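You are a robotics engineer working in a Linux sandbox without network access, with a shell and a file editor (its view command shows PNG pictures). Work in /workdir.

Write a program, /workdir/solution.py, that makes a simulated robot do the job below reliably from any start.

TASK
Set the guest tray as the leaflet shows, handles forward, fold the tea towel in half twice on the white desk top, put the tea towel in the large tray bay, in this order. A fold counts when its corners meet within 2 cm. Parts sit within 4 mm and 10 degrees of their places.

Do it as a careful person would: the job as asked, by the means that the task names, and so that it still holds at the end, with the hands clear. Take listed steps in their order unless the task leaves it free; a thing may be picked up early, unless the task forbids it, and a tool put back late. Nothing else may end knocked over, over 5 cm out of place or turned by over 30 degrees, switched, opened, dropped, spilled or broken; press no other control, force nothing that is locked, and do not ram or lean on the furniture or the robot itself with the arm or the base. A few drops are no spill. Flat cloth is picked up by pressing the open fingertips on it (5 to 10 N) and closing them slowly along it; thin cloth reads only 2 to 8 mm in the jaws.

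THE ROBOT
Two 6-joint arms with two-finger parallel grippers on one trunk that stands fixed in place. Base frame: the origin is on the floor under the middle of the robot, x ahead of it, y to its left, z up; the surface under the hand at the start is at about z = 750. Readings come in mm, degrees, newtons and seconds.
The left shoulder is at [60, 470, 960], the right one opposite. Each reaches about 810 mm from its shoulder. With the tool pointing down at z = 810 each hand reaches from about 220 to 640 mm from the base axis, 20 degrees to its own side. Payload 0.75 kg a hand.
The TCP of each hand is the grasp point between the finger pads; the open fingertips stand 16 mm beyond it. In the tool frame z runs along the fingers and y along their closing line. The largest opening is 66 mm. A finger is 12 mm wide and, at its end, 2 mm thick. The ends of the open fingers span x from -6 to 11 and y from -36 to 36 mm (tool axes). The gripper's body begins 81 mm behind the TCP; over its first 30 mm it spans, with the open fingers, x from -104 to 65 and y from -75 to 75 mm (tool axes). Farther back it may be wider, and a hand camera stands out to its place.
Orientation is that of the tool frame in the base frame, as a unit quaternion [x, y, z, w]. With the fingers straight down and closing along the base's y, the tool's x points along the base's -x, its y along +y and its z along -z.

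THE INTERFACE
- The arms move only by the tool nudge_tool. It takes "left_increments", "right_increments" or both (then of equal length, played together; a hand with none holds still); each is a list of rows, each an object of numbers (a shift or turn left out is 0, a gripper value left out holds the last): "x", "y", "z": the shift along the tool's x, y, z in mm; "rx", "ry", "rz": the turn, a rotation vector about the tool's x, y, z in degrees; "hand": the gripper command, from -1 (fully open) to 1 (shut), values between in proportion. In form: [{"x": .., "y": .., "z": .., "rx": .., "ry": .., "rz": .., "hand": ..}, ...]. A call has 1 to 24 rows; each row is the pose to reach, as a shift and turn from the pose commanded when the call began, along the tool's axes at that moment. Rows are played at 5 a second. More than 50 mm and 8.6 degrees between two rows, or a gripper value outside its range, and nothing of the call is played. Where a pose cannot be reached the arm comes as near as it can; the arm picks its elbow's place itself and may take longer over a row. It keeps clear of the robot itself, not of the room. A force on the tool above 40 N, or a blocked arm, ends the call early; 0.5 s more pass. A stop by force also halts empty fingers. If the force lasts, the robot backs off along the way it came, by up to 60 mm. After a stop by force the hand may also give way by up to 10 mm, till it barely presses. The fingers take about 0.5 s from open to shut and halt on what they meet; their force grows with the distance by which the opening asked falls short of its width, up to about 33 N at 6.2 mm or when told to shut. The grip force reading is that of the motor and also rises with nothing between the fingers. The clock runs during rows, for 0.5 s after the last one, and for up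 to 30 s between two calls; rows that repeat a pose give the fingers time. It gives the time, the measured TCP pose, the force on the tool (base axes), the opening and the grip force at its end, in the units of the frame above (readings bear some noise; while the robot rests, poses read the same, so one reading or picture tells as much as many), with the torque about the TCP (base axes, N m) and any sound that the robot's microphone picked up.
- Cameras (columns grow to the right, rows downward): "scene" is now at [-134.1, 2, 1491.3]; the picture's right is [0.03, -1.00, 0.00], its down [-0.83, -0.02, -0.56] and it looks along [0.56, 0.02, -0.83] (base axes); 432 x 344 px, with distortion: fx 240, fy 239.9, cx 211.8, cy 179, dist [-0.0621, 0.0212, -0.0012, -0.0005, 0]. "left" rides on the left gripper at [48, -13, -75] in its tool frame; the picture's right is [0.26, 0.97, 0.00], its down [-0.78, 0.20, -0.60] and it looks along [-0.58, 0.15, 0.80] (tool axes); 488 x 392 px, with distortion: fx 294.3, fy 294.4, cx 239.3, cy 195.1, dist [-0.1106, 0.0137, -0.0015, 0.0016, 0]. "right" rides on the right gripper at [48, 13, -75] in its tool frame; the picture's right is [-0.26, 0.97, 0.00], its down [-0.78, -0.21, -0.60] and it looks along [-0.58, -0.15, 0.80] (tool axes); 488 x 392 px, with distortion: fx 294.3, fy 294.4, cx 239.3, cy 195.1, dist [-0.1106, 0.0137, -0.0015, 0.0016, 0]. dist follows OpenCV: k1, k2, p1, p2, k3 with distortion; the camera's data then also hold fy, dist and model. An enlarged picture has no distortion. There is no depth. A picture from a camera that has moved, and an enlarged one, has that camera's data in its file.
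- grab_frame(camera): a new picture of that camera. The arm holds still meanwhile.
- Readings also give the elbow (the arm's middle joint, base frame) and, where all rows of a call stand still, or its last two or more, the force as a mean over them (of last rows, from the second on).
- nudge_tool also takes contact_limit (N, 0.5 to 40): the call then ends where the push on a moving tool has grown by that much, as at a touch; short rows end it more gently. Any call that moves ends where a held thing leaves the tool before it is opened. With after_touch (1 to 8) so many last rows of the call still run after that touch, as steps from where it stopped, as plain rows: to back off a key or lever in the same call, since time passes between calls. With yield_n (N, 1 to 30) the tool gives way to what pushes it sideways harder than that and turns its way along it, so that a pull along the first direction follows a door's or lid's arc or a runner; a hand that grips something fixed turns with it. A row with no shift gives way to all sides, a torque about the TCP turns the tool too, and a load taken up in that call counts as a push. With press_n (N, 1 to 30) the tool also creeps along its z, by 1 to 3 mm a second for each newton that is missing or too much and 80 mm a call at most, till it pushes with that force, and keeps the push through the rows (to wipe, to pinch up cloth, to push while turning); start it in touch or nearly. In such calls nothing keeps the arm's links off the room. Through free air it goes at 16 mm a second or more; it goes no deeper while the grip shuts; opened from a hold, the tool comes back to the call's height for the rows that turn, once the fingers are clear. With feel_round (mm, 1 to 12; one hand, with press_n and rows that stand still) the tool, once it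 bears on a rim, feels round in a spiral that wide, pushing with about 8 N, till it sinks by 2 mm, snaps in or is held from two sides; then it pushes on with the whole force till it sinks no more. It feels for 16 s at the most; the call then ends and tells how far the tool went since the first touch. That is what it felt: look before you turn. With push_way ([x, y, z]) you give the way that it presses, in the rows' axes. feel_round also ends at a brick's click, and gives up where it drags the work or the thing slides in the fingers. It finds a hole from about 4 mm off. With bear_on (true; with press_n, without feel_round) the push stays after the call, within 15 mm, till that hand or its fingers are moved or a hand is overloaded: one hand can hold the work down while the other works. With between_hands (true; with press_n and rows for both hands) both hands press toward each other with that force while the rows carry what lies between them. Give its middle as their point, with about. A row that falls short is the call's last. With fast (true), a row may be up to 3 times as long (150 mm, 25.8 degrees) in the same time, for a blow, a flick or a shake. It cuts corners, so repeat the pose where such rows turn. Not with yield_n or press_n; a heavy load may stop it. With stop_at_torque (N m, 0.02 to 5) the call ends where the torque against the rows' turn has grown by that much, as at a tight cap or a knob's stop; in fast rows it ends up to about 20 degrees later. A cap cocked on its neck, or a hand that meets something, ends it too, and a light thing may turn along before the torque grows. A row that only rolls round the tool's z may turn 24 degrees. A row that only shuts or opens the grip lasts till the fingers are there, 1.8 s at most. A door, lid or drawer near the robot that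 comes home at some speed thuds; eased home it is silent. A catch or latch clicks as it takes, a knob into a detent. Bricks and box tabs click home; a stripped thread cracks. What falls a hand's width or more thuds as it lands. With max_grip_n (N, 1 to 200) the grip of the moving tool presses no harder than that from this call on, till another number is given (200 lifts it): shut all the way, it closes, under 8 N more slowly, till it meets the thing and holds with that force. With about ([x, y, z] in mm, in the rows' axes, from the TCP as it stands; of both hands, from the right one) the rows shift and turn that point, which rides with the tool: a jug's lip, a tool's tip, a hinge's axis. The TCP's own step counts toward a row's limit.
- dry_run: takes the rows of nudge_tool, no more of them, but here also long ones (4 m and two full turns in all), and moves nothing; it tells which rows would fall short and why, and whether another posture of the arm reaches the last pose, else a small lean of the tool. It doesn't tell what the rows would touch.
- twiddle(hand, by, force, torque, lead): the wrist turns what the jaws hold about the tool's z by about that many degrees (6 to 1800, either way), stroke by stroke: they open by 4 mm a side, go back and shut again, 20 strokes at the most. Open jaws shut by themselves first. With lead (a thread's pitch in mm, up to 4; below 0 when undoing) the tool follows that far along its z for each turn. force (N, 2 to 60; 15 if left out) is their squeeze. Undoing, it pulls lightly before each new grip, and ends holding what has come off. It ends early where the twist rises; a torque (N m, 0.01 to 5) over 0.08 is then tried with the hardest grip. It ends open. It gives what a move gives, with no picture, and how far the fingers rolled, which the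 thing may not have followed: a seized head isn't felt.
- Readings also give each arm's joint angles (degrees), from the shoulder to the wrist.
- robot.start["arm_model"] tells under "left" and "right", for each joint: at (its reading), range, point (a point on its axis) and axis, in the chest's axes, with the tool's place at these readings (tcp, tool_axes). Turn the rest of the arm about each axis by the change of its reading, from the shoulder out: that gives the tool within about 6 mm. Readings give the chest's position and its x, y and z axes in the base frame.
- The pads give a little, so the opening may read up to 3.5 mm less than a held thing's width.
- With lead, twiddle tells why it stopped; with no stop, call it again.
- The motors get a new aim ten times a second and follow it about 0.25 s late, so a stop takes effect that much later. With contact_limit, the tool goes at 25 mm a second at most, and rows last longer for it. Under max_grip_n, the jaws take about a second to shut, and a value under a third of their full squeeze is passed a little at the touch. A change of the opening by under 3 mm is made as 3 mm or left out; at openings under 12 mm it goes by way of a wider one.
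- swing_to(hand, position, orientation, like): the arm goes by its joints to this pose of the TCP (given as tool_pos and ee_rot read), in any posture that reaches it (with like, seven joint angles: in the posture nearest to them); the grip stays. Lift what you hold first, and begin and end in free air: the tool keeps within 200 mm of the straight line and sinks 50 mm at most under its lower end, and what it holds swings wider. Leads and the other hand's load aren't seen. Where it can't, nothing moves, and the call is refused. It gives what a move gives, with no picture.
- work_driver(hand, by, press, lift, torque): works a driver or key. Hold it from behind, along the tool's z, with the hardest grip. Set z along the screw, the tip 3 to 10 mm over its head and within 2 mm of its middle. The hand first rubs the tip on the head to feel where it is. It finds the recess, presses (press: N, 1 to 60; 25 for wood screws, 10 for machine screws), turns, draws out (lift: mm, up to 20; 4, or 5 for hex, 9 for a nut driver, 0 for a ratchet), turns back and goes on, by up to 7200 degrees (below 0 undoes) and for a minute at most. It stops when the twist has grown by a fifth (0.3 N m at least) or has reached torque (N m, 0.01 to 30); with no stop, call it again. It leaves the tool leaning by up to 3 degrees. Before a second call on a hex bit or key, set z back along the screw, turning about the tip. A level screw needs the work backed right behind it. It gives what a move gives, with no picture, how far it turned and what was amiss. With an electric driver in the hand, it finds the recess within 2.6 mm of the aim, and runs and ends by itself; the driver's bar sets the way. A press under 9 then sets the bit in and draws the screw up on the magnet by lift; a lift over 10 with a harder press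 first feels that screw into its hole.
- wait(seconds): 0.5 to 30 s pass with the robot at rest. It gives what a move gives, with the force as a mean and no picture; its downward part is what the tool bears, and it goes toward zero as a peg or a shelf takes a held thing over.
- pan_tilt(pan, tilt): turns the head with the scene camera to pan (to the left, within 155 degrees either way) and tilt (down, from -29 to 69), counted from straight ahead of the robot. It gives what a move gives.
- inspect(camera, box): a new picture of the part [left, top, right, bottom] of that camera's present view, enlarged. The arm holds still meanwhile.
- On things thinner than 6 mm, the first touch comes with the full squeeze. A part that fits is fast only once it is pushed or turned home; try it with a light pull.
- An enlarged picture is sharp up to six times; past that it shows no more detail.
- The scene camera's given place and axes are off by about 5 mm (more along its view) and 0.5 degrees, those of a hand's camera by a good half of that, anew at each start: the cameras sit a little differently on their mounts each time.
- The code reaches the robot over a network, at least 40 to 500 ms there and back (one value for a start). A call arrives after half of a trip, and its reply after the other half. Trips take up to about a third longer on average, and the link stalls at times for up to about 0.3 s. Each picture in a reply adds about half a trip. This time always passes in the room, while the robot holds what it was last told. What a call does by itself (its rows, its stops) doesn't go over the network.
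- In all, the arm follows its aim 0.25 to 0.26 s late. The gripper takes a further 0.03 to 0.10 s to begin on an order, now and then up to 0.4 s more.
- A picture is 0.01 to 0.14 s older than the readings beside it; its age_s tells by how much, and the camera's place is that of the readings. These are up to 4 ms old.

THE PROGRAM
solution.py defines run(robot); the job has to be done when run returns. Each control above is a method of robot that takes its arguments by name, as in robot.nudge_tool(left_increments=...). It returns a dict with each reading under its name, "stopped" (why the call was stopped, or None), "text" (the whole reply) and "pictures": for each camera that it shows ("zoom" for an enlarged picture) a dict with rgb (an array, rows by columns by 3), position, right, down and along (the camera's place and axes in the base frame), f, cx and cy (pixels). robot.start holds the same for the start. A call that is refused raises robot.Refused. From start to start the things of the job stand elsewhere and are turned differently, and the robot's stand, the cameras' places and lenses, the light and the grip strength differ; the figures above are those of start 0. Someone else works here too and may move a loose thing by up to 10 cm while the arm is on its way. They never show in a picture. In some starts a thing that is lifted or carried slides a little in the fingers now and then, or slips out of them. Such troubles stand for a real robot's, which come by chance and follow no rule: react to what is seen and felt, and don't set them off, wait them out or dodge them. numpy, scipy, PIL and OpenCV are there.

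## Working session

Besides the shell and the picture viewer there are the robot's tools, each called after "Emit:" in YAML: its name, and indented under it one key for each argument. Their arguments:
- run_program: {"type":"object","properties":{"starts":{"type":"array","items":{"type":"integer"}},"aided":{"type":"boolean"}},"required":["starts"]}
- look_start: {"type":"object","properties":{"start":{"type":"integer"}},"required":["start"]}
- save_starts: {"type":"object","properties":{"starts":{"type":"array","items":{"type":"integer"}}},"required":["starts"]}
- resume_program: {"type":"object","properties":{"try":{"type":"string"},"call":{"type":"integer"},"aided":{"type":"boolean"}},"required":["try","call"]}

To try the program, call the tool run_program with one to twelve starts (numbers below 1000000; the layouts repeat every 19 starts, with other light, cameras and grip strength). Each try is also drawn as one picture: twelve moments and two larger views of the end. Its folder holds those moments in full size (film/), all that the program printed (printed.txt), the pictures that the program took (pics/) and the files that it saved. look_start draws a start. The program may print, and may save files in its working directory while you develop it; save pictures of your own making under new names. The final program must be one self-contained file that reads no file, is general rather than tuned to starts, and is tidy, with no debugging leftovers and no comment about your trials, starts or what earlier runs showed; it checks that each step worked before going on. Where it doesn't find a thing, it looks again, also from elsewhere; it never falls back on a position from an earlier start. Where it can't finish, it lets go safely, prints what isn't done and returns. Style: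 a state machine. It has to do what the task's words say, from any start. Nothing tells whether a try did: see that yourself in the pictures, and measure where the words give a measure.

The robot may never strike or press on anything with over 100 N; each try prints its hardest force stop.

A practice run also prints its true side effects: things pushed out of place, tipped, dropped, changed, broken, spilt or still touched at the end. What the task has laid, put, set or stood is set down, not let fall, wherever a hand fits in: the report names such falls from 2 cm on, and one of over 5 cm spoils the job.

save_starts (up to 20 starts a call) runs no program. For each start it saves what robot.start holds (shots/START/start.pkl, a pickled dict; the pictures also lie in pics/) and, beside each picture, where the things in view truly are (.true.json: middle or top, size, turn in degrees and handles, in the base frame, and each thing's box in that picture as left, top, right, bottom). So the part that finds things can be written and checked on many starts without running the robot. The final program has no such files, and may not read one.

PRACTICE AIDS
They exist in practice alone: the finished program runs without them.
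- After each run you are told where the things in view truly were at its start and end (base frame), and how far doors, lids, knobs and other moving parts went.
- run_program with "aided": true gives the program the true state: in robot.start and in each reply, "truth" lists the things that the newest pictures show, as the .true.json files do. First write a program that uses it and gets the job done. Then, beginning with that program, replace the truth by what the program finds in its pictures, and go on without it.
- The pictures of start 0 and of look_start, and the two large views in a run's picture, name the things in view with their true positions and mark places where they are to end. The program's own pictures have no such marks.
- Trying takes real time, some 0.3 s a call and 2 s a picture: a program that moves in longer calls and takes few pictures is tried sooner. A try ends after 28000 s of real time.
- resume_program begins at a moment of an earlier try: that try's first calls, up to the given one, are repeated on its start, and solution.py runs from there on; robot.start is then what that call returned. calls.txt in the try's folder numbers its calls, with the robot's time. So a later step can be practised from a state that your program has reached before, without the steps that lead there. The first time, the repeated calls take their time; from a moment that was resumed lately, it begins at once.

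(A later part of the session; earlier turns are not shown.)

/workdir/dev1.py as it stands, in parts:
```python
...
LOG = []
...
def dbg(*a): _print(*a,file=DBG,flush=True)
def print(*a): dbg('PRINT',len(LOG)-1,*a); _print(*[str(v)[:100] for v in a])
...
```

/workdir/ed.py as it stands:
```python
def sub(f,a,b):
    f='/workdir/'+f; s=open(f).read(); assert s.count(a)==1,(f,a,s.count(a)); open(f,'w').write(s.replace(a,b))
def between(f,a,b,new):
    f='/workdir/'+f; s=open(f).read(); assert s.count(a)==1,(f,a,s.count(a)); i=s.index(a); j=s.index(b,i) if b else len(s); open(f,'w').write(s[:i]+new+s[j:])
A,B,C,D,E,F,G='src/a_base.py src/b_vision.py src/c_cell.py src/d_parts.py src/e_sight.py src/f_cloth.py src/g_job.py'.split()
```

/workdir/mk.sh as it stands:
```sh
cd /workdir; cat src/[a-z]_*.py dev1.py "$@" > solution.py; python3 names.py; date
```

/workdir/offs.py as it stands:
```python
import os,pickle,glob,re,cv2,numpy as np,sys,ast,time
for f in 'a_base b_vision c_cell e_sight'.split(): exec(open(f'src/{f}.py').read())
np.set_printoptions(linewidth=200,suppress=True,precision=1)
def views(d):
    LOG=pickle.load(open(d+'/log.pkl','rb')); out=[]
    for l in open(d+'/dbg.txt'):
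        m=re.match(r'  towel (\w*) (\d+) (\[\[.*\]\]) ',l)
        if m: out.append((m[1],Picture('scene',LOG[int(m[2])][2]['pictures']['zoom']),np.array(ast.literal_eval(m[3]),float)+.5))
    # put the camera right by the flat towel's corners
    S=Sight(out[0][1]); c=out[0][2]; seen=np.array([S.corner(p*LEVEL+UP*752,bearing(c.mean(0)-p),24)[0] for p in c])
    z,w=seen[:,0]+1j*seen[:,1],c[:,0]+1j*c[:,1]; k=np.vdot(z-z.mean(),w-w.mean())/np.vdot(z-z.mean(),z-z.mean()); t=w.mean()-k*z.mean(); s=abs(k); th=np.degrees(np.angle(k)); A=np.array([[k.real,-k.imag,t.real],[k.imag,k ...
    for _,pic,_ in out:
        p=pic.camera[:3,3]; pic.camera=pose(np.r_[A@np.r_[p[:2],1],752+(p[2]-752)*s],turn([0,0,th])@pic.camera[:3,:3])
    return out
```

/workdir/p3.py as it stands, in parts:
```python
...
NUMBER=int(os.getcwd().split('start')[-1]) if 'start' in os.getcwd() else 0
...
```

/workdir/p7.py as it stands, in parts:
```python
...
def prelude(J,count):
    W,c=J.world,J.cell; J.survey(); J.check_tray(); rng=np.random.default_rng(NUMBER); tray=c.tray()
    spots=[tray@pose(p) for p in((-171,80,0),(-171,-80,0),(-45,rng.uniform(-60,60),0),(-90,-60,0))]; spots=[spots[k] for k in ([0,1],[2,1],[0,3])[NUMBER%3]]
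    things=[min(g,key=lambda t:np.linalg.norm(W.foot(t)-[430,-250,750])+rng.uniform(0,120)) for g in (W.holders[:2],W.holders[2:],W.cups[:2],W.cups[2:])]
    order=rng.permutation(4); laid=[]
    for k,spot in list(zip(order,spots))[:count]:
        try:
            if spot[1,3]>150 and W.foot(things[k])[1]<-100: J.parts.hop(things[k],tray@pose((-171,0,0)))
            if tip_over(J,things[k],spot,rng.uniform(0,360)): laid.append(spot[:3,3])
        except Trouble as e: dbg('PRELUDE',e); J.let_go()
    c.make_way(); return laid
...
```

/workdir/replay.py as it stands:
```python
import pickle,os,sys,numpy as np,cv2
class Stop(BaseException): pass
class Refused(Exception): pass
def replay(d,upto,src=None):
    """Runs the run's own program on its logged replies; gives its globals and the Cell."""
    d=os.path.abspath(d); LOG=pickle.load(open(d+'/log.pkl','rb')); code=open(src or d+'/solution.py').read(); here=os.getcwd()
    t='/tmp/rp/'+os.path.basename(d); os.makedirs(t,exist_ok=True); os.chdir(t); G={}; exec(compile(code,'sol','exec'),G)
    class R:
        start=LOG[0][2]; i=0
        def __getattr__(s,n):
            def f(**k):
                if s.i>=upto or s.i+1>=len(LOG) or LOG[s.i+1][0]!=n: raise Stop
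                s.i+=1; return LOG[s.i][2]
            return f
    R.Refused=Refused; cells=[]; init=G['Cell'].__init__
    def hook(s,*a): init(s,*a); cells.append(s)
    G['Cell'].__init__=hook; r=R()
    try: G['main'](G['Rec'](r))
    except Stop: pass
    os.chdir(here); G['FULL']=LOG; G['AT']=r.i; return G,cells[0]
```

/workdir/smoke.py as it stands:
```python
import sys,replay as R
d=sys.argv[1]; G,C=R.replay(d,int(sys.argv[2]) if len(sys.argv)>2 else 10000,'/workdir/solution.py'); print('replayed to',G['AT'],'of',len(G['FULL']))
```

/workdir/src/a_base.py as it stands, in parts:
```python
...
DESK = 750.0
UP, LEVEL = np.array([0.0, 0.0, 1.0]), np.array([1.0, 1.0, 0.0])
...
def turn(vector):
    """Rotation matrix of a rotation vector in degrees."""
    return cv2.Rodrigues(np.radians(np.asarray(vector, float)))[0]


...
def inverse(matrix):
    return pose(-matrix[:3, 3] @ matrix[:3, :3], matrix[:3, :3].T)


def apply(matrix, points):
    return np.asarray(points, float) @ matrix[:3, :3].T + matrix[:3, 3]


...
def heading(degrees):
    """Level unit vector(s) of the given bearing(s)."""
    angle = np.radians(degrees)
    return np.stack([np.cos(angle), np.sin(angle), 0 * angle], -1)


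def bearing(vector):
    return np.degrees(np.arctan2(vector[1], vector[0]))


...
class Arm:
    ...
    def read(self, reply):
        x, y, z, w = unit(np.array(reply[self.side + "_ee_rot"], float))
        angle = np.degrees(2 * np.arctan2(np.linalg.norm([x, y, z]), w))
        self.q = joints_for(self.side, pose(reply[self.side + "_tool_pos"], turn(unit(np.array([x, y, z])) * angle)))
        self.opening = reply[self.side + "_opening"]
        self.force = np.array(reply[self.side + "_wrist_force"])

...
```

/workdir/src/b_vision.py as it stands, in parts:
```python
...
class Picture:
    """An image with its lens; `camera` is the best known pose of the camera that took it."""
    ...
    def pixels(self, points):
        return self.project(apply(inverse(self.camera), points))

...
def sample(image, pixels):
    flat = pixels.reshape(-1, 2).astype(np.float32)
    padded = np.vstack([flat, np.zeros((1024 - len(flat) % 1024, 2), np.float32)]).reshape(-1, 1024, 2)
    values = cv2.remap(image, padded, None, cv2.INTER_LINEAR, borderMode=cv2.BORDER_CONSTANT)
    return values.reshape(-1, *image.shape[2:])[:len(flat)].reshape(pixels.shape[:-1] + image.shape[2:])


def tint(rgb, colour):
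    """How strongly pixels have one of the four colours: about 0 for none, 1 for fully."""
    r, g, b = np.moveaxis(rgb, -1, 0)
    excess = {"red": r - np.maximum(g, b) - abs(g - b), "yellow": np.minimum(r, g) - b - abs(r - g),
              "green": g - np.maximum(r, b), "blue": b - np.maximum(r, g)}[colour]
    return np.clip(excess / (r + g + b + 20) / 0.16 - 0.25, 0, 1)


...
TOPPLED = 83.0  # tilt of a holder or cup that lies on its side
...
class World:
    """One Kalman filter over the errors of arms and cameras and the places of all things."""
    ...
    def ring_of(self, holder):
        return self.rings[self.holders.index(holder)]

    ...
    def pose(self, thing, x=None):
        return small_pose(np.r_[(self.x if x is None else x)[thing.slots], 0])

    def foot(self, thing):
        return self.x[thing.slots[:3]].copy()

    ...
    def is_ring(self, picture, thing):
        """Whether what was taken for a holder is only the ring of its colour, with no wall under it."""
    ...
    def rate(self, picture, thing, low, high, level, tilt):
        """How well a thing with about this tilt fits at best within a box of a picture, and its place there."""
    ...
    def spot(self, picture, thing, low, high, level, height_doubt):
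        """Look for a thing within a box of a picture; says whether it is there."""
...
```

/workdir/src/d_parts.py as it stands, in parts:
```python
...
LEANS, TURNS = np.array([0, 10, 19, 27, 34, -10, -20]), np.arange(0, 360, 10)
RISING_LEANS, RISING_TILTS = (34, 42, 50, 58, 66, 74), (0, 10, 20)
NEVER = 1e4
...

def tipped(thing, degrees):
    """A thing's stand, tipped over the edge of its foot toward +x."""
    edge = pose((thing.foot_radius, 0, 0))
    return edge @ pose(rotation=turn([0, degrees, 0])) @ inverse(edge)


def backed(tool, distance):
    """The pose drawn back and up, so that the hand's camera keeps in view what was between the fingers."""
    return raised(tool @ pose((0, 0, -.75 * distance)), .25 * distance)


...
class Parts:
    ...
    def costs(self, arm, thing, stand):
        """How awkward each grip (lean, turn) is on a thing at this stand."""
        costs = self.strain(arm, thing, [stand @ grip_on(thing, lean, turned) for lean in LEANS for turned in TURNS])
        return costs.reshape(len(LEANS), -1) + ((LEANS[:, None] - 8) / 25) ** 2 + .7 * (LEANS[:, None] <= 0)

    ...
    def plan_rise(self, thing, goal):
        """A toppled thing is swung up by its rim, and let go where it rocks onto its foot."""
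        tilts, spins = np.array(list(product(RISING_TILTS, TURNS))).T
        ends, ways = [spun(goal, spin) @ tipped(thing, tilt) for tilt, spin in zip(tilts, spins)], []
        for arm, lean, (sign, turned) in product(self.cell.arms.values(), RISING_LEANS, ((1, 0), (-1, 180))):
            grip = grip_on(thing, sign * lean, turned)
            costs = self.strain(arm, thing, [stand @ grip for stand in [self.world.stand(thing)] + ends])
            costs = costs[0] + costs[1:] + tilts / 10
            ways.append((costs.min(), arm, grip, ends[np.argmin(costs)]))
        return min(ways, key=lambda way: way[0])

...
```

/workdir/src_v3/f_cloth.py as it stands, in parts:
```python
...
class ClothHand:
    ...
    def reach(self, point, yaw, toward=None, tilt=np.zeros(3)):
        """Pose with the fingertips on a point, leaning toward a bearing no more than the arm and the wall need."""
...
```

View /workdir/v/a.png

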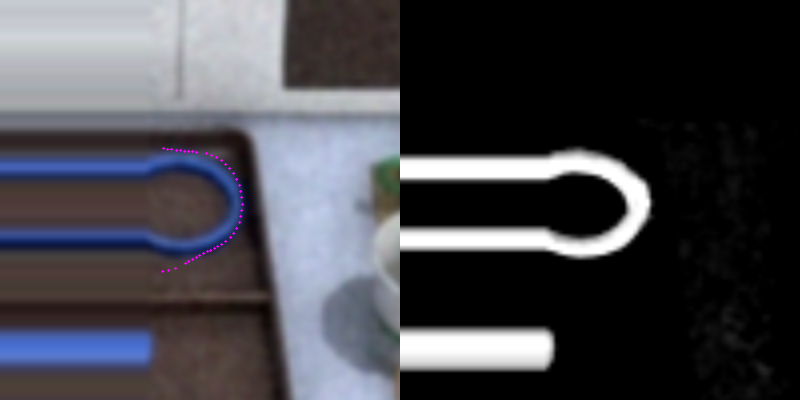

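```bash
cd /workdir && python3 - <<'EOF'
exec(open('ed.py').read())
between(B,'''    def is_ring(self''','''    def rate(self''','''    def is_ring(self, picture, thing):
        """Whether what was taken for a holder is only the ring of its colour, with no body to it."""
        if thing.kind != "holder" or np.linalg.norm(self.foot(thing) - self.foot(self.ring_of(thing))) > 70:
            return False
        body = self.pose(thing)
        toward = heading(bearing(apply(inverse(body), picture.camera[:3, 3])) + np.arange(-40, 41, 10))
        inside = apply(body, [radius * toward + height * UP for radius, height in product((0, 12, 24), (4, 12))])
        return tint(sample(picture.rgb, picture.pixels(inside)), thing.colour).mean() < 0.6

''')
EOF
sh mk.sh p3.py p5.py p7.py; export OMP_NUM_THREADS=1; (python3 smoke.py runs/046_start589 82 >/dev/null 2>&1; tail -3 /tmp/rp/046_start589/dbg.txt | cut -c1-200) & python3 smoke.py runs/046_start590 62 2>&1 | tail -1; tail -3 /tmp/rp/046_start590/dbg.txt | cut -c1-200; wait
cat > off24.py <<'EOF'
# holders near their rings: must be found when there (set, with or without cup); must not be found when not there
exec(open('offs.py').read())
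import replay as R
for d in sys.argv[1:]:
    txt=open(d+'/dbg.txt').read(); calls=[int(m) for m in re.findall(r'STATE check_tray (\d+)',txt)]
    G,C=R.replay(d,calls[-1]+8); LOG=G['FULL']; W0=C.world; W=World()
    for k in calls:
        i=next(j for j in range(k+1,k+9) if LOG[j][0]=='inspect'); pic=Picture('scene',LOG[i][2]['pictures']['zoom']); W.x=W0.x.copy(); W.covariance=W0.covariance.copy()
        for t in W.things: t.found=t.kind=='ring'
        out=[]
        for h in W.holders:
            f=W.foot(W.ring_of(h)); ok=W.spot(pic,h,f-110,f+110,DESK+3,3); out.append('%s %s'%(ok,ok and ((W.foot(h)-f).round().tolist(),round(np.linalg.norm(W.x[h.slots[3:]])))))
        print(d[-3:],k,*out)
EOF
python3 off24.py runs/044_start576 runs/044_start572 & python3 off24.py runs/044_start7 runs/044_start588; wait
```

```text
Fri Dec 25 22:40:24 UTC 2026
replayed to 62 of 193
   learn 60 scene 7 missed [] jump [0. 0. 0.] [0. 0. 0.] jit 0.3
   learn 61 scene 1 missed [] jump [0. 0. 0.] [0. 0. 0.] jit 0.1
   learn 62 scene 1 missed [] jump [0. 0. 0.] [0. 0. 0.] jit 0.8
   learn 82 scene 5 missed ['green ring'] jump [0. 0. 0.] [0. 0. 0.] jit 0.6
STATE stand_up 82 171
 plan blue holder [331.2 -32.4 778.3] 0 tilt [-77.1 -31.2] cost 2.8 right lean 66 turn -0 to [342.9   0.9 759.2] 100 tipped 10
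g: the yellow holder is not where it was
Not done: folding the towel, putting the towel in the large bay
gap 510
rt7 35 False False False False False False False False
rt7 90 True ([1.0, 1.0, -2.0], 0) False False False False False False
rt7 211 True ([2.0, 1.0, -2.0], 0) True ([1.0, 0.0, -2.0], 0) True ([2.0, -1.0, -2.0], 0) True ([1.0, 1.0, -2.0], 0)
rt7 309 False False False False True ([2.0, -1.0, -2.0], 0) True ([1.0, 1.0, -2.0], 0)
rt7 316 False False True ([-12.0, -70.0, -1.0], 10) False False True ([1.0, 1.0, -2.0], 0)
rt7 362 False False False False False False False False
g: the white cup is not where it was
Not done: folding the towel, putting the towel in the large bay
gap 511
588 35 False False False False False False False False
588 174 True ([1.0, 1.0, -2.0], 0) True ([2.0, -0.0, -2.0], 0) True ([2.0, 1.0, -2.0], 0) True ([1.0, -0.0, -2.0], 0)
588 200 True ([1.0, 1.0, -2.0], 0) True ([2.0, 1.0, -2.0], 0) True ([2.0, 1.0, -2.0], 0) True ([1.0, -0.0, -2.0], 0)
588 207 True ([1.0, 1.0, -2.0], 0) True ([2.0, 1.0, -2.0], 0) True ([2.0, 1.0, -2.0], 0) True ([1.0, -0.0, -2.0], 0)
588 243 False False True ([2.0, -0.0, -2.0], 0) True ([2.0, 1.0, -2.0], 0) True ([1.0, -0.0, -2.0], 0)
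588 340 False False False False False False False False
Not done: folding the towel, putting the towel in the large bay
gap 511
576 35 False False False False False False False False
576 254 True ([2.0, 1.0, -2.0], 0) True ([1.0, 0.0, -2.0], 0) True ([2.0, 1.0, -2.0], 0) True ([1.0, -1.0, -2.0], 0)
576 341 False False False False False False False False
576 383 False False True ([-10.0, -70.0, -1.0], 10) False False False False
576 410 False False False False False False False False
g: the path is beyond the reach of the right arm
Not done: folding the towel, putting the towel in the large bay
gap 510
572 35 False False False False False False False False
572 168 True ([2.0, -0.0, -2.0], 0) True ([-6.0, -7.0, -1.0], 10) True ([1.0, 1.0, -2.0], 0) True ([1.0, -0.0, -2.0], 0)
572 219 False False True ([-6.0, -7.0, -1.0], 10) True ([1.0, 1.0, -2.0], 0) True ([1.0, -0.0, -2.0], 0)
572 226 False False True ([-6.0, -7.0, -1.0], 10) True ([2.0, 1.0, -2.0], 0) True ([1.0, 0.0, -2.0], 0)
572 254 False False True ([-6.0, -7.0, -1.0], 10) True ([2.0, 1.0, -2.0], 0) True ([1.0, 0.0, -2.0], 0)
572 328 False False False False False False False False
```

```bash
cd /workdir && python3 - <<'EOF'
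exec(open('ed.py').read())
between(D,'''def tipped(''','''def backed(''','''def tipped(thing, degrees):
    """A thing's stand, tipped toward +x on the edge of its foot, with its middle over the origin."""
    return pose(np.sin(np.radians(degrees)) * np.array([-thing.height / 2, 0, thing.foot_radius]), turn([0, degrees, 0]))


''')
sub(D,'''RISING_LEANS, RISING_TILTS = (34, 42, 50, 58, 66, 74), (0, 10, 20)''','''RISING_LEANS, RISING_TILTS = (34, 42, 50, 58, 66, 74, 86, 100), (0, 10, 20, TOPPLED)''')
sub(D,'''        """A toppled thing is swung up by its rim, and let go where it rocks onto its foot."""''','''        """A toppled thing is swung up by its rim till it rocks onto its foot, or else first laid within better reach."""''')
sub(D,'''costs = costs[0] + costs[1:] + tilts / 10''','''costs = costs[0] + costs[1:] + (tilts / 15) ** 2''')
s=open('p7.py').read()
s=s.replace("order=rng.permutation(4)","order=[0,1] if NUMBER%2 else [NUMBER%4//2,2]").replace("spots=[spots[k] for k in ([0,1],[2,1],[0,3])[NUMBER%3]]","spots=[spots[k] for k in ([0,3],[2,1],[2,0])[NUMBER%3]]").replace("rng.uniform(0,360)): laid","rng.uniform(0,360) if NUMBER%4 else 0): laid")
open('p7.py','w').write(s)
EOF
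sh mk.sh p3.py p5.py p7.py
```

```text
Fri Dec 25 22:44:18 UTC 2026
```

Emit:
run_program:
  starts: [589,597,599,600,601,604]
  aided: true

```text
start 589: the program ran to its end; ended at 276 s after 137 calls; force stops 0; side effects: none; picture: runs/047_start589/film.png
truly, at the start (base frame, mm): guest tray middle [401.0, 32.0, 760.0], turned -90.0 degrees; red cup holder middle [458.0, -195.0, 776.0], turned 180.0 degrees; small white cup middle [353.0, -282.0, 786.0], turned -87.0 degrees; yellow cup holder middle [294.0, -195.0, 776.0], turned 180.0 degrees; small white cup middle [441.0, -297.0, 786.0], turned -117.0 degrees; green cup holder middle [547.0, -173.0, 776.0], turned 88.0 degrees; small white cup middle [395.0, -429.0, 780.0], turned -55.0 degrees; blue cup holder middle [376.0, -195.0, 776.0], turned 180.0 degrees; small white cup middle [555.0, -249.0, 786.0], turned -85.0 degrees; tea towel middle [478.0, 403.0, 751.0], its own corners [[233.0, 465.0, 752.0], [337.0, 190.0, 751.0], [725.0, 341.0, 754.0], [615.0, 617.0, 752.0]], 99% lying open; white desk top top [507.0, 34.0, 750.0], turned -90.0 degrees; large tray bay top [346.0, 31.0, 755.0], turned -90.0 degrees; tray leaflet middle [699.0, -60.0, 883.0], turned -90.0 degrees; cup board middle [414.0, -250.0, 753.0], turned -90.0 degrees
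truly, at the end (base frame, mm): guest tray middle [401.0, 32.0, 760.0], turned -90.0 degrees; red cup holder middle [349.0, 98.0, 775.0], turned 28.0 degrees; small white cup middle [353.0, -282.0, 786.0], turned -87.0 degrees; yellow cup holder middle [294.0, -195.0, 776.0], turned 180.0 degrees; small white cup middle [441.0, -297.0, 786.0], turned -117.0 degrees; green cup holder middle [547.0, -173.0, 776.0], turned 88.0 degrees; small white cup middle [395.0, -429.0, 780.0], turned -55.0 degrees; blue cup holder middle [353.0, -50.0, 775.0], turned 53.0 degrees; small white cup middle [555.0, -249.0, 786.0], turned -85.0 degrees; tea towel middle [478.0, 403.0, 751.0], its own corners [[233.0, 465.0, 752.0], [337.0, 190.0, 751.0], [725.0, 341.0, 754.0], [615.0, 617.0, 752.0]], 99% lying open; white desk top top [507.0, 34.0, 750.0], turned -90.0 degrees; large tray bay top [346.0, 31.0, 755.0], turned -90.0 degrees; cup board middle [414.0, -250.0, 753.0], turned -90.0 degrees
Not done: setting the tray, folding the towel, putting the towel in the large bay
real 507 cpu 29

start 597: the program ran to its end; ended at 231 s after 105 calls; force stops 0; side effects: none; picture: runs/047_start597/film.png
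truly, at the start (base frame, mm): guest tray middle [368.0, -18.0, 760.0], turned -87.0 degrees; red cup holder middle [415.0, -346.0, 776.0], turned -95.0 degrees; small white cup middle [249.0, -481.0, 780.0], turned 68.0 degrees; yellow cup holder middle [244.0, -245.0, 776.0], turned 180.0 degrees; small white cup middle [326.0, -350.0, 786.0], turned -90.0 degrees; green cup holder middle [456.0, -252.0, 776.0], turned 19.0 degrees; small white cup middle [334.0, -480.0, 780.0], turned -171.0 degrees; blue cup holder middle [329.0, -236.0, 776.0], turned -94.0 degrees; small white cup middle [621.0, -379.0, 780.0], turned 63.0 degrees; tea towel middle [464.0, 397.0, 751.0], its own corners [[247.0, 527.0, 752.0], [268.0, 233.0, 751.0], [684.0, 267.0, 754.0], [657.0, 563.0, 752.0]], 99% lying open; white desk top top [457.0, -16.0, 750.0], turned -90.0 degrees; large tray bay top [314.0, -20.0, 755.0], turned -87.0 degrees; cup board middle [364.0, -300.0, 753.0], turned -90.0 degrees; tray leaflet middle [651.0, -101.0, 883.0], turned -90.0 degrees
truly, at the end (base frame, mm): guest tray middle [368.0, -18.0, 760.0], turned -87.0 degrees; red cup holder middle [300.0, 16.0, 775.0], turned -106.0 degrees; small white cup middle [249.0, -481.0, 780.0], turned 68.0 degrees; yellow cup holder middle [244.0, -245.0, 776.0], turned 180.0 degrees; small white cup middle [326.0, -350.0, 786.0], turned -90.0 degrees; green cup holder middle [451.0, -322.0, 776.0], turned 18.0 degrees; small white cup middle [334.0, -480.0, 780.0], turned -171.0 degrees; blue cup holder middle [329.0, -236.0, 776.0], turned -94.0 degrees; small white cup middle [621.0, -379.0, 780.0], turned 63.0 degrees; tea towel middle [464.0, 397.0, 751.0], its own corners [[247.0, 527.0, 752.0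], [268.0, 233.0, 751.0], [684.0, 267.0, 754.0], [657.0, 563.0, 752.0]], 99% lying open; white desk top top [457.0, -16.0, 750.0], turned -90.0 degrees; large tray bay top [314.0, -20.0, 755.0], turned -87.0 degrees; cup board middle [364.0, -300.0, 753.0], turned -90.0 degrees
Not done: setting the tray, folding the towel, putting the towel in the large bay
real 391 cpu 21

start 599: the program ran to its end; ended at 286 s after 139 calls; force stops 0; side effects: none; picture: runs/047_start599/film.png
truly, at the start (base frame, mm): guest tray middle [395.0, 26.0, 760.0], turned -92.0 degrees; red cup holder middle [443.0, -190.0, 776.0], turned -178.0 degrees; small white cup middle [452.0, -410.0, 780.0], turned 20.0 degrees; yellow cup holder middle [280.0, -195.0, 776.0], turned -178.0 degrees; small white cup middle [318.0, -336.0, 786.0], turned -35.0 degrees; green cup holder middle [525.0, -188.0, 776.0], turned -178.0 degrees; small white cup middle [414.0, -286.0, 786.0], turned 117.0 degrees; blue cup holder middle [362.0, -193.0, 776.0], turned -178.0 degrees; small white cup middle [599.0, -389.0, 780.0], turned 2.0 degrees; tea towel middle [518.0, 359.0, 751.0], its own corners [[303.0, 492.0, 752.0], [320.0, 198.0, 751.0], [736.0, 225.0, 754.0], [714.0, 522.0, 752.0]], 99% lying open; white desk top top [507.0, 34.0, 750.0], turned -90.0 degrees; large tray bay top [341.0, 27.0, 755.0], turned -92.0 degrees; cup board middle [401.0, -246.0, 753.0], turned -88.0 degrees; tray leaflet middle [704.0, -74.0, 883.0], turned -89.0 degrees
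truly, at the end (base frame, mm): guest tray middle [395.0, 26.0, 760.0], turned -92.0 degrees; red cup holder middle [332.0, -24.0, 775.0], turned -26.0 degrees; small white cup middle [452.0, -410.0, 780.0], turned 20.0 degrees; yellow cup holder middle [280.0, -195.0, 776.0], turned -178.0 degrees; small white cup middle [318.0, -336.0, 786.0], turned -35.0 degrees; green cup holder middle [525.0, -188.0, 776.0], turned -178.0 degrees; small white cup middle [414.0, -286.0, 786.0], turned 117.0 degrees; blue cup holder middle [339.0, 114.0, 775.0], turned -166.0 degrees; small white cup middle [599.0, -389.0, 780.0], turned 2.0 degrees; tea towel middle [518.0, 359.0, 751.0], its own corners [[303.0, 492.0, 752.0], [320.0, 198.0, 751.0], [736.0, 225.0, 754.0], [714.0, 522.0, 752.0]], 99% lying open; white desk top top [507.0, 34.0, 750.0], turned -90.0 degrees; large tray bay top [341.0, 27.0, 755.0], turned -92.0 degrees; cup board middle [401.0, -246.0, 753.0], turned -88.0 degrees
Not done: setting the tray, folding the towel, putting the towel in the large bay
real 515 cpu 30

start 600: the program ran to its end; ended at 233 s after 116 calls; force stops 0; side effects: none; picture: runs/047_start600/film.png
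truly, at the start (base frame, mm): guest tray middle [399.0, 32.0, 760.0], turned -87.0 degrees; red cup holder middle [445.0, -179.0, 776.0], turned 179.0 degrees; small white cup middle [317.0, -272.0, 786.0], turned -57.0 degrees; yellow cup holder middle [281.0, -178.0, 776.0], turned 179.0 degrees; small white cup middle [348.0, -384.0, 780.0], turned 157.0 degrees; green cup holder middle [523.0, -247.0, 776.0], turned 7.0 degrees; small white cup middle [444.0, -284.0, 786.0], turned -91.0 degrees; blue cup holder middle [363.0, -179.0, 776.0], turned 179.0 degrees; small white cup middle [526.0, -342.0, 783.0], turned 169.0 degrees; tea towel middle [525.0, 413.0, 751.0], its own corners [[300.0, 528.0, 752.0], [340.0, 236.0, 751.0], [753.0, 298.0, 754.0], [707.0, 591.0, 752.0]], 99% lying open; white desk top top [507.0, 34.0, 750.0], turned -90.0 degrees; large tray bay top [345.0, 29.0, 755.0], turned -87.0 degrees; cup board middle [401.0, -234.0, 753.0], turned -91.0 degrees
truly, at the end (base frame, mm): guest tray middle [399.0, 32.0, 760.0], turned -87.0 degrees; red cup holder middle [346.0, 137.0, 775.0], turned -57.0 degrees; small white cup middle [317.0, -272.0, 786.0], turned -57.0 degrees; yellow cup holder middle [281.0, -178.0, 776.0], turned 179.0 degrees; small white cup middle [348.0, -384.0, 780.0], turned 157.0 degrees; green cup holder middle [523.0, -247.0, 776.0], turned 7.0 degrees; small white cup middle [344.0, 14.0, 785.0], turned 114.0 degrees; blue cup holder middle [363.0, -179.0, 776.0], turned 179.0 degrees; small white cup middle [526.0, -342.0, 783.0], turned 169.0 degrees; tea towel middle [525.0, 413.0, 751.0], its own corners [[300.0, 528.0, 752.0], [340.0, 236.0, 751.0], [753.0, 298.0, 754.0], [707.0, 591.0, 752.0]],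 99% lying open; white desk top top [507.0, 34.0, 750.0], turned -90.0 degrees; large tray bay top [345.0, 29.0, 755.0], turned -87.0 degrees; cup board middle [401.0, -234.0, 753.0], turned -91.0 degrees
g: no grip was found for the white cup
Not done: setting the tray, folding the towel, putting the towel in the large bay
real 409 cpu 32

start 601: the program ran to its end; ended at 280 s after 135 calls; force stops 0; side effects: none; picture: runs/047_start601/film.png
truly, at the start (base frame, mm): guest tray middle [403.0, 24.0, 760.0], turned -91.0 degrees; red cup holder middle [435.0, -192.0, 776.0], turned -179.0 degrees; small white cup middle [292.0, -403.0, 780.0], turned 45.0 degrees; yellow cup holder middle [271.0, -194.0, 776.0], turned -179.0 degrees; small white cup middle [394.0, -293.0, 786.0], turned -80.0 degrees; green cup holder middle [517.0, -191.0, 776.0], turned -179.0 degrees; small white cup middle [459.0, -427.0, 780.0], turned -161.0 degrees; blue cup holder middle [353.0, -193.0, 776.0], turned -179.0 degrees; small white cup middle [497.0, -279.0, 786.0], turned 87.0 degrees; tea towel middle [527.0, 429.0, 751.0], its own corners [[289.0, 517.0, 752.0], [364.0, 232.0, 751.0], [767.0, 342.0, 754.0], [686.0, 628.0, 752.0]], 99% lying open; white desk top top [507.0, 35.0, 750.0], turned -90.0 degrees; large tray bay top [349.0, 24.0, 755.0], turned -91.0 degrees; cup board middle [392.0, -247.0, 753.0], turned -89.0 degrees; tray leaflet middle [705.0, -74.0, 883.0], turned -92.0 degrees
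truly, at the end (base frame, mm): guest tray middle [403.0, 24.0, 760.0], turned -91.0 degrees; red cup holder middle [344.0, 89.0, 775.0], turned -23.0 degrees; small white cup middle [292.0, -403.0, 780.0], turned 45.0 degrees; yellow cup holder middle [271.0, -194.0, 776.0], turned -179.0 degrees; small white cup middle [394.0, -293.0, 786.0], turned -80.0 degrees; green cup holder middle [517.0, -191.0, 776.0], turned -179.0 degrees; small white cup middle [459.0, -427.0, 780.0], turned -161.0 degrees; blue cup holder middle [354.0, -58.0, 775.0], turned 51.0 degrees; small white cup middle [497.0, -279.0, 786.0], turned 87.0 degrees; tea towel middle [527.0, 429.0, 751.0], its own corners [[289.0, 517.0, 752.0], [364.0, 232.0, 751.0], [767.0, 342.0, 754.0], [686.0, 628.0, 752.0]], 99% lying open; white desk top top [507.0, 35.0, 750.0], turned -90.0 degrees; large tray bay top [349.0, 24.0, 755.0], turned -91.0 degrees; cup board middle [392.0, -247.0, 753.0], turned -89.0 degrees
Not done: setting the tray, folding the towel, putting the towel in the large bay
real 499 cpu 29

start 604: the program ran to its end; ended at 269 s after 132 calls; force stops 0; side effects: none; picture: runs/047_start604/film.png
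truly, at the start (base frame, mm): guest tray middle [403.0, 18.0, 760.0], turned -89.0 degrees; red cup holder middle [458.0, -195.0, 776.0], turned 180.0 degrees; small white cup middle [485.0, -422.0, 780.0], turned -79.0 degrees; yellow cup holder middle [294.0, -195.0, 776.0], turned 180.0 degrees; small white cup middle [355.0, -329.0, 786.0], turned 89.0 degrees; green cup holder middle [540.0, -195.0, 776.0], turned 180.0 degrees; small white cup middle [458.0, -300.0, 786.0], turned -90.0 degrees; blue cup holder middle [376.0, -195.0, 776.0], turned 180.0 degrees; small white cup middle [540.0, -300.0, 786.0], turned -90.0 degrees; tea towel middle [546.0, 355.0, 751.0], its own corners [[322.0, 473.0, 752.0], [360.0, 180.0, 751.0], [773.0, 237.0, 754.0], [729.0, 531.0, 752.0]], 99% lying open; white desk top top [507.0, 34.0, 750.0], turned -90.0 degrees; large tray bay top [348.0, 17.0, 755.0], turned -89.0 degrees; cup board middle [414.0, -250.0, 753.0], turned -90.0 degrees; tray leaflet middle [703.0, -64.0, 883.0], turned -90.0 degrees
truly, at the end (base frame, mm): guest tray middle [403.0, 18.0, 760.0], turned -89.0 degrees; red cup holder middle [335.0, 91.0, 775.0], turned -91.0 degrees; small white cup middle [485.0, -422.0, 780.0], turned -79.0 degrees; yellow cup holder middle [294.0, -195.0, 776.0], turned 180.0 degrees; small white cup middle [355.0, -329.0, 786.0], turned 89.0 degrees; green cup holder middle [540.0, -195.0, 776.0], turned 180.0 degrees; small white cup middle [354.0, -61.0, 785.0], turned -31.0 degrees; blue cup holder middle [376.0, -195.0, 776.0], turned 180.0 degrees; small white cup middle [540.0, -300.0, 786.0], turned -90.0 degrees; tea towel middle [546.0, 355.0, 751.0], its own corners [[322.0, 473.0, 752.0], [360.0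, 180.0, 751.0], [773.0, 237.0, 754.0], [729.0, 531.0, 752.0]], 99% lying open; white desk top top [507.0, 34.0, 750.0], turned -90.0 degrees; large tray bay top [348.0, 17.0, 755.0], turned -89.0 degrees; cup board middle [414.0, -250.0, 753.0], turned -90.0 degrees
Not done: setting the tray, folding the towel, putting the towel in the large bay
real 499 cpu 28
```

```bash
cd /workdir; for s in 589 597 599 600 601 604; do echo == $s; grep -E "LAID|PRELUDE|Trace|Error|plan|PRINT.*g:|FIN.*tilt true [1-9]" runs/047_start$s/dbg.txt | cut -c1-150 | head -12; done
```

```text
== 589
LAID 56 holder red 471.8514048766129 67.54859782012703 778.2831798530773 -97.20091911588125
LAID 74 holder blue 330.2601704035425 -35.73395777111746 778.2831798530773 -46.48462141028879
 plan red holder [473.7  73.6 778.8] 0 tilt [ 72.8 -13.1] cost 0.9 right lean -34 turn 180 to [343.1 105.5 755. ] 80 tipped -0
 plan red holder [471.1  73.3 781.7] 120 tilt [ 73.4 -11.6] cost 0.9 right lean -34 turn 180 to [343.1 105.5 755. ] 80 tipped -0
 plan blue holder [338.6 -34.9 779. ] 0 tilt [61.6 58.1] cost 0.8 right lean 50 turn -0 to [343.5 -45.5 755. ] 110 tipped -0
 plan blue holder [338.8 -34.8 778.9] 168 tilt [61.7 57.5] cost 0.7 right lean 50 turn -0 to [343.5 -45.5 755. ] 110 tipped -0
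== 597
LAID 57 holder red 298.551234337249 70.99098102906373 778.2865708933318 -39.19580659025571
PRELUDE the jaws missed the green holder
 plan red holder [299.7  65.9 777.3] 0 tilt [52.6 66.2] cost 1.4 right lean 50 turn -0 to [315.7  13.1 755. ] 112 tipped -0
 plan red holder [298.2  65.6 779.7] 20 tilt [52.4 65.6] cost 1.3 right lean 50 turn -0 to [315.7  13.1 755. ] 112 tipped -0
== 599
LAID 56 holder red 473.20454343721025 69.19161630352596 776.9247979019026 -99.12542294482054
LAID 75 holder blue 364.84987095611876 116.10301440978428 778.286804349104 -164.0092474143442
 plan red holder [475.5  63.7 776.4] 40 tilt [77.7 -5.4] cost 0.8 right lean 42 turn -0 to [342.1 -11.3 755. ] 108 tipped -0
 plan red holder [470.9  63.7 781.8] 43 tilt [78.4 -3.3] cost 0.7 right lean -34 turn 180 to [342.1 -11.3 755. ] 108 tipped -0
 plan blue holder [363.8 111.9 779.5] 103 tilt [ 24.9 -80.5] cost 0.8 left lean -42 turn 180 to [347.2 104.9 755. ] -112 tipped -0
 plan blue holder [363.9 111.8 779.4] 51 tilt [ 24.9 -80.7] cost 0.8 left lean -42 turn 180 to [347.2 104.9 755. ] -112 tipped -0
== 600
LAID 60 holder red 344.48891074109275 128.89986014563527 778.2862264942264 -87.27632511513866
LAID 77 cup white 411.43432761754457 -6.8951858410119655 775.7634576059088 -42.27632511513866
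 plan white cup [506.1 -81.  778.6] 0 tilt [-94.5  64.6] cost 24431.5 left lean 80 turn -180 to [333.3  41.2 776.2] -57 tipped 83
PRINT 85 g: no grip was found for the white cup
 plan white cup [404.6 -10.2 778.5] 0 tilt [45.3 44.6] cost 0.6 right lean 50 turn -0 to [349.5  16.1 755. ] 103 tipped -0
 plan white cup [408.7 -10.4 772.3] 0 tilt [45.8 46.7] cost 0.7 right lean 50 turn -0 to [349.5  16.1 755. ] 103 tipped -0
FIN white cup est-true [4.5 4.6 4.3] handle -79 tilt true 11 est [11.  -0.5] z 748.0 votes 0.0
== 601
LAID 58 holder red 480.5857588712307 84.47305078336366 778.2846488986878 -96.02417934179593
LAID 75 holder blue 370.49318422173525 -54.58145841982979 778.2846488986878 173.67296238850489
 plan red holder [481.8  90.8 777.9] 88 tilt [72.1 -3.5] cost 1.6 right lean 34 turn -0 to [352.7 102.7 755. ] 69 tipped -0
 plan red holder [480.3  90.4 779.3] 88 tilt [72.2 -2.1] cost 1.6 right lean 34 turn -0 to [352.7 102.7 755. ] 69 tipped -0
 plan blue holder [368.4 -61.  778.7] 26 tilt [-11.  -82.9] cost 0.8 right lean -42 turn 180 to [350.9 -48.  755. ] 109 tipped -0
 plan blue holder [368.3 -60.8 779.6] 26 tilt [-10.7 -84.2] cost 0.9 right lean -42 turn 180 to [350.9 -48.  755. ] 109 tipped -0
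== 604
LAID 55 holder red 471.6058214839572 4.235550445099435 776.9224892014954 -89.52514010237346
LAID 72 cup white 317.05020117124457 -63.160058426690476 775.7617267603792 0.4748598976265442
 plan red holder [476.    7.5 777.7] 37 tilt [73.5 -6.8] cost 0.8 right lean 42 turn -0 to [345.  92. 755.] 30 tipped -0
 plan red holder [473.6   7.2 780.2] 43 tilt [73.5 -5.2] cost 0.9 right lean 34 turn -0 to [345.  92. 755.] 40 tipped -0
 plan white cup [319.5 -60.7 774.4] 0 tilt [ 1.7 81.2] cost 0.8 right lean 66 turn -0 to [346.4 -58.4 755. ] 0 tipped -0
 plan white cup [319.5 -60.7 774.5] 0 tilt [ 1.6 81.9] cost 0.8 right lean 66 turn -0 to [346.4 -58.4 755. ] 0 tipped -0
```

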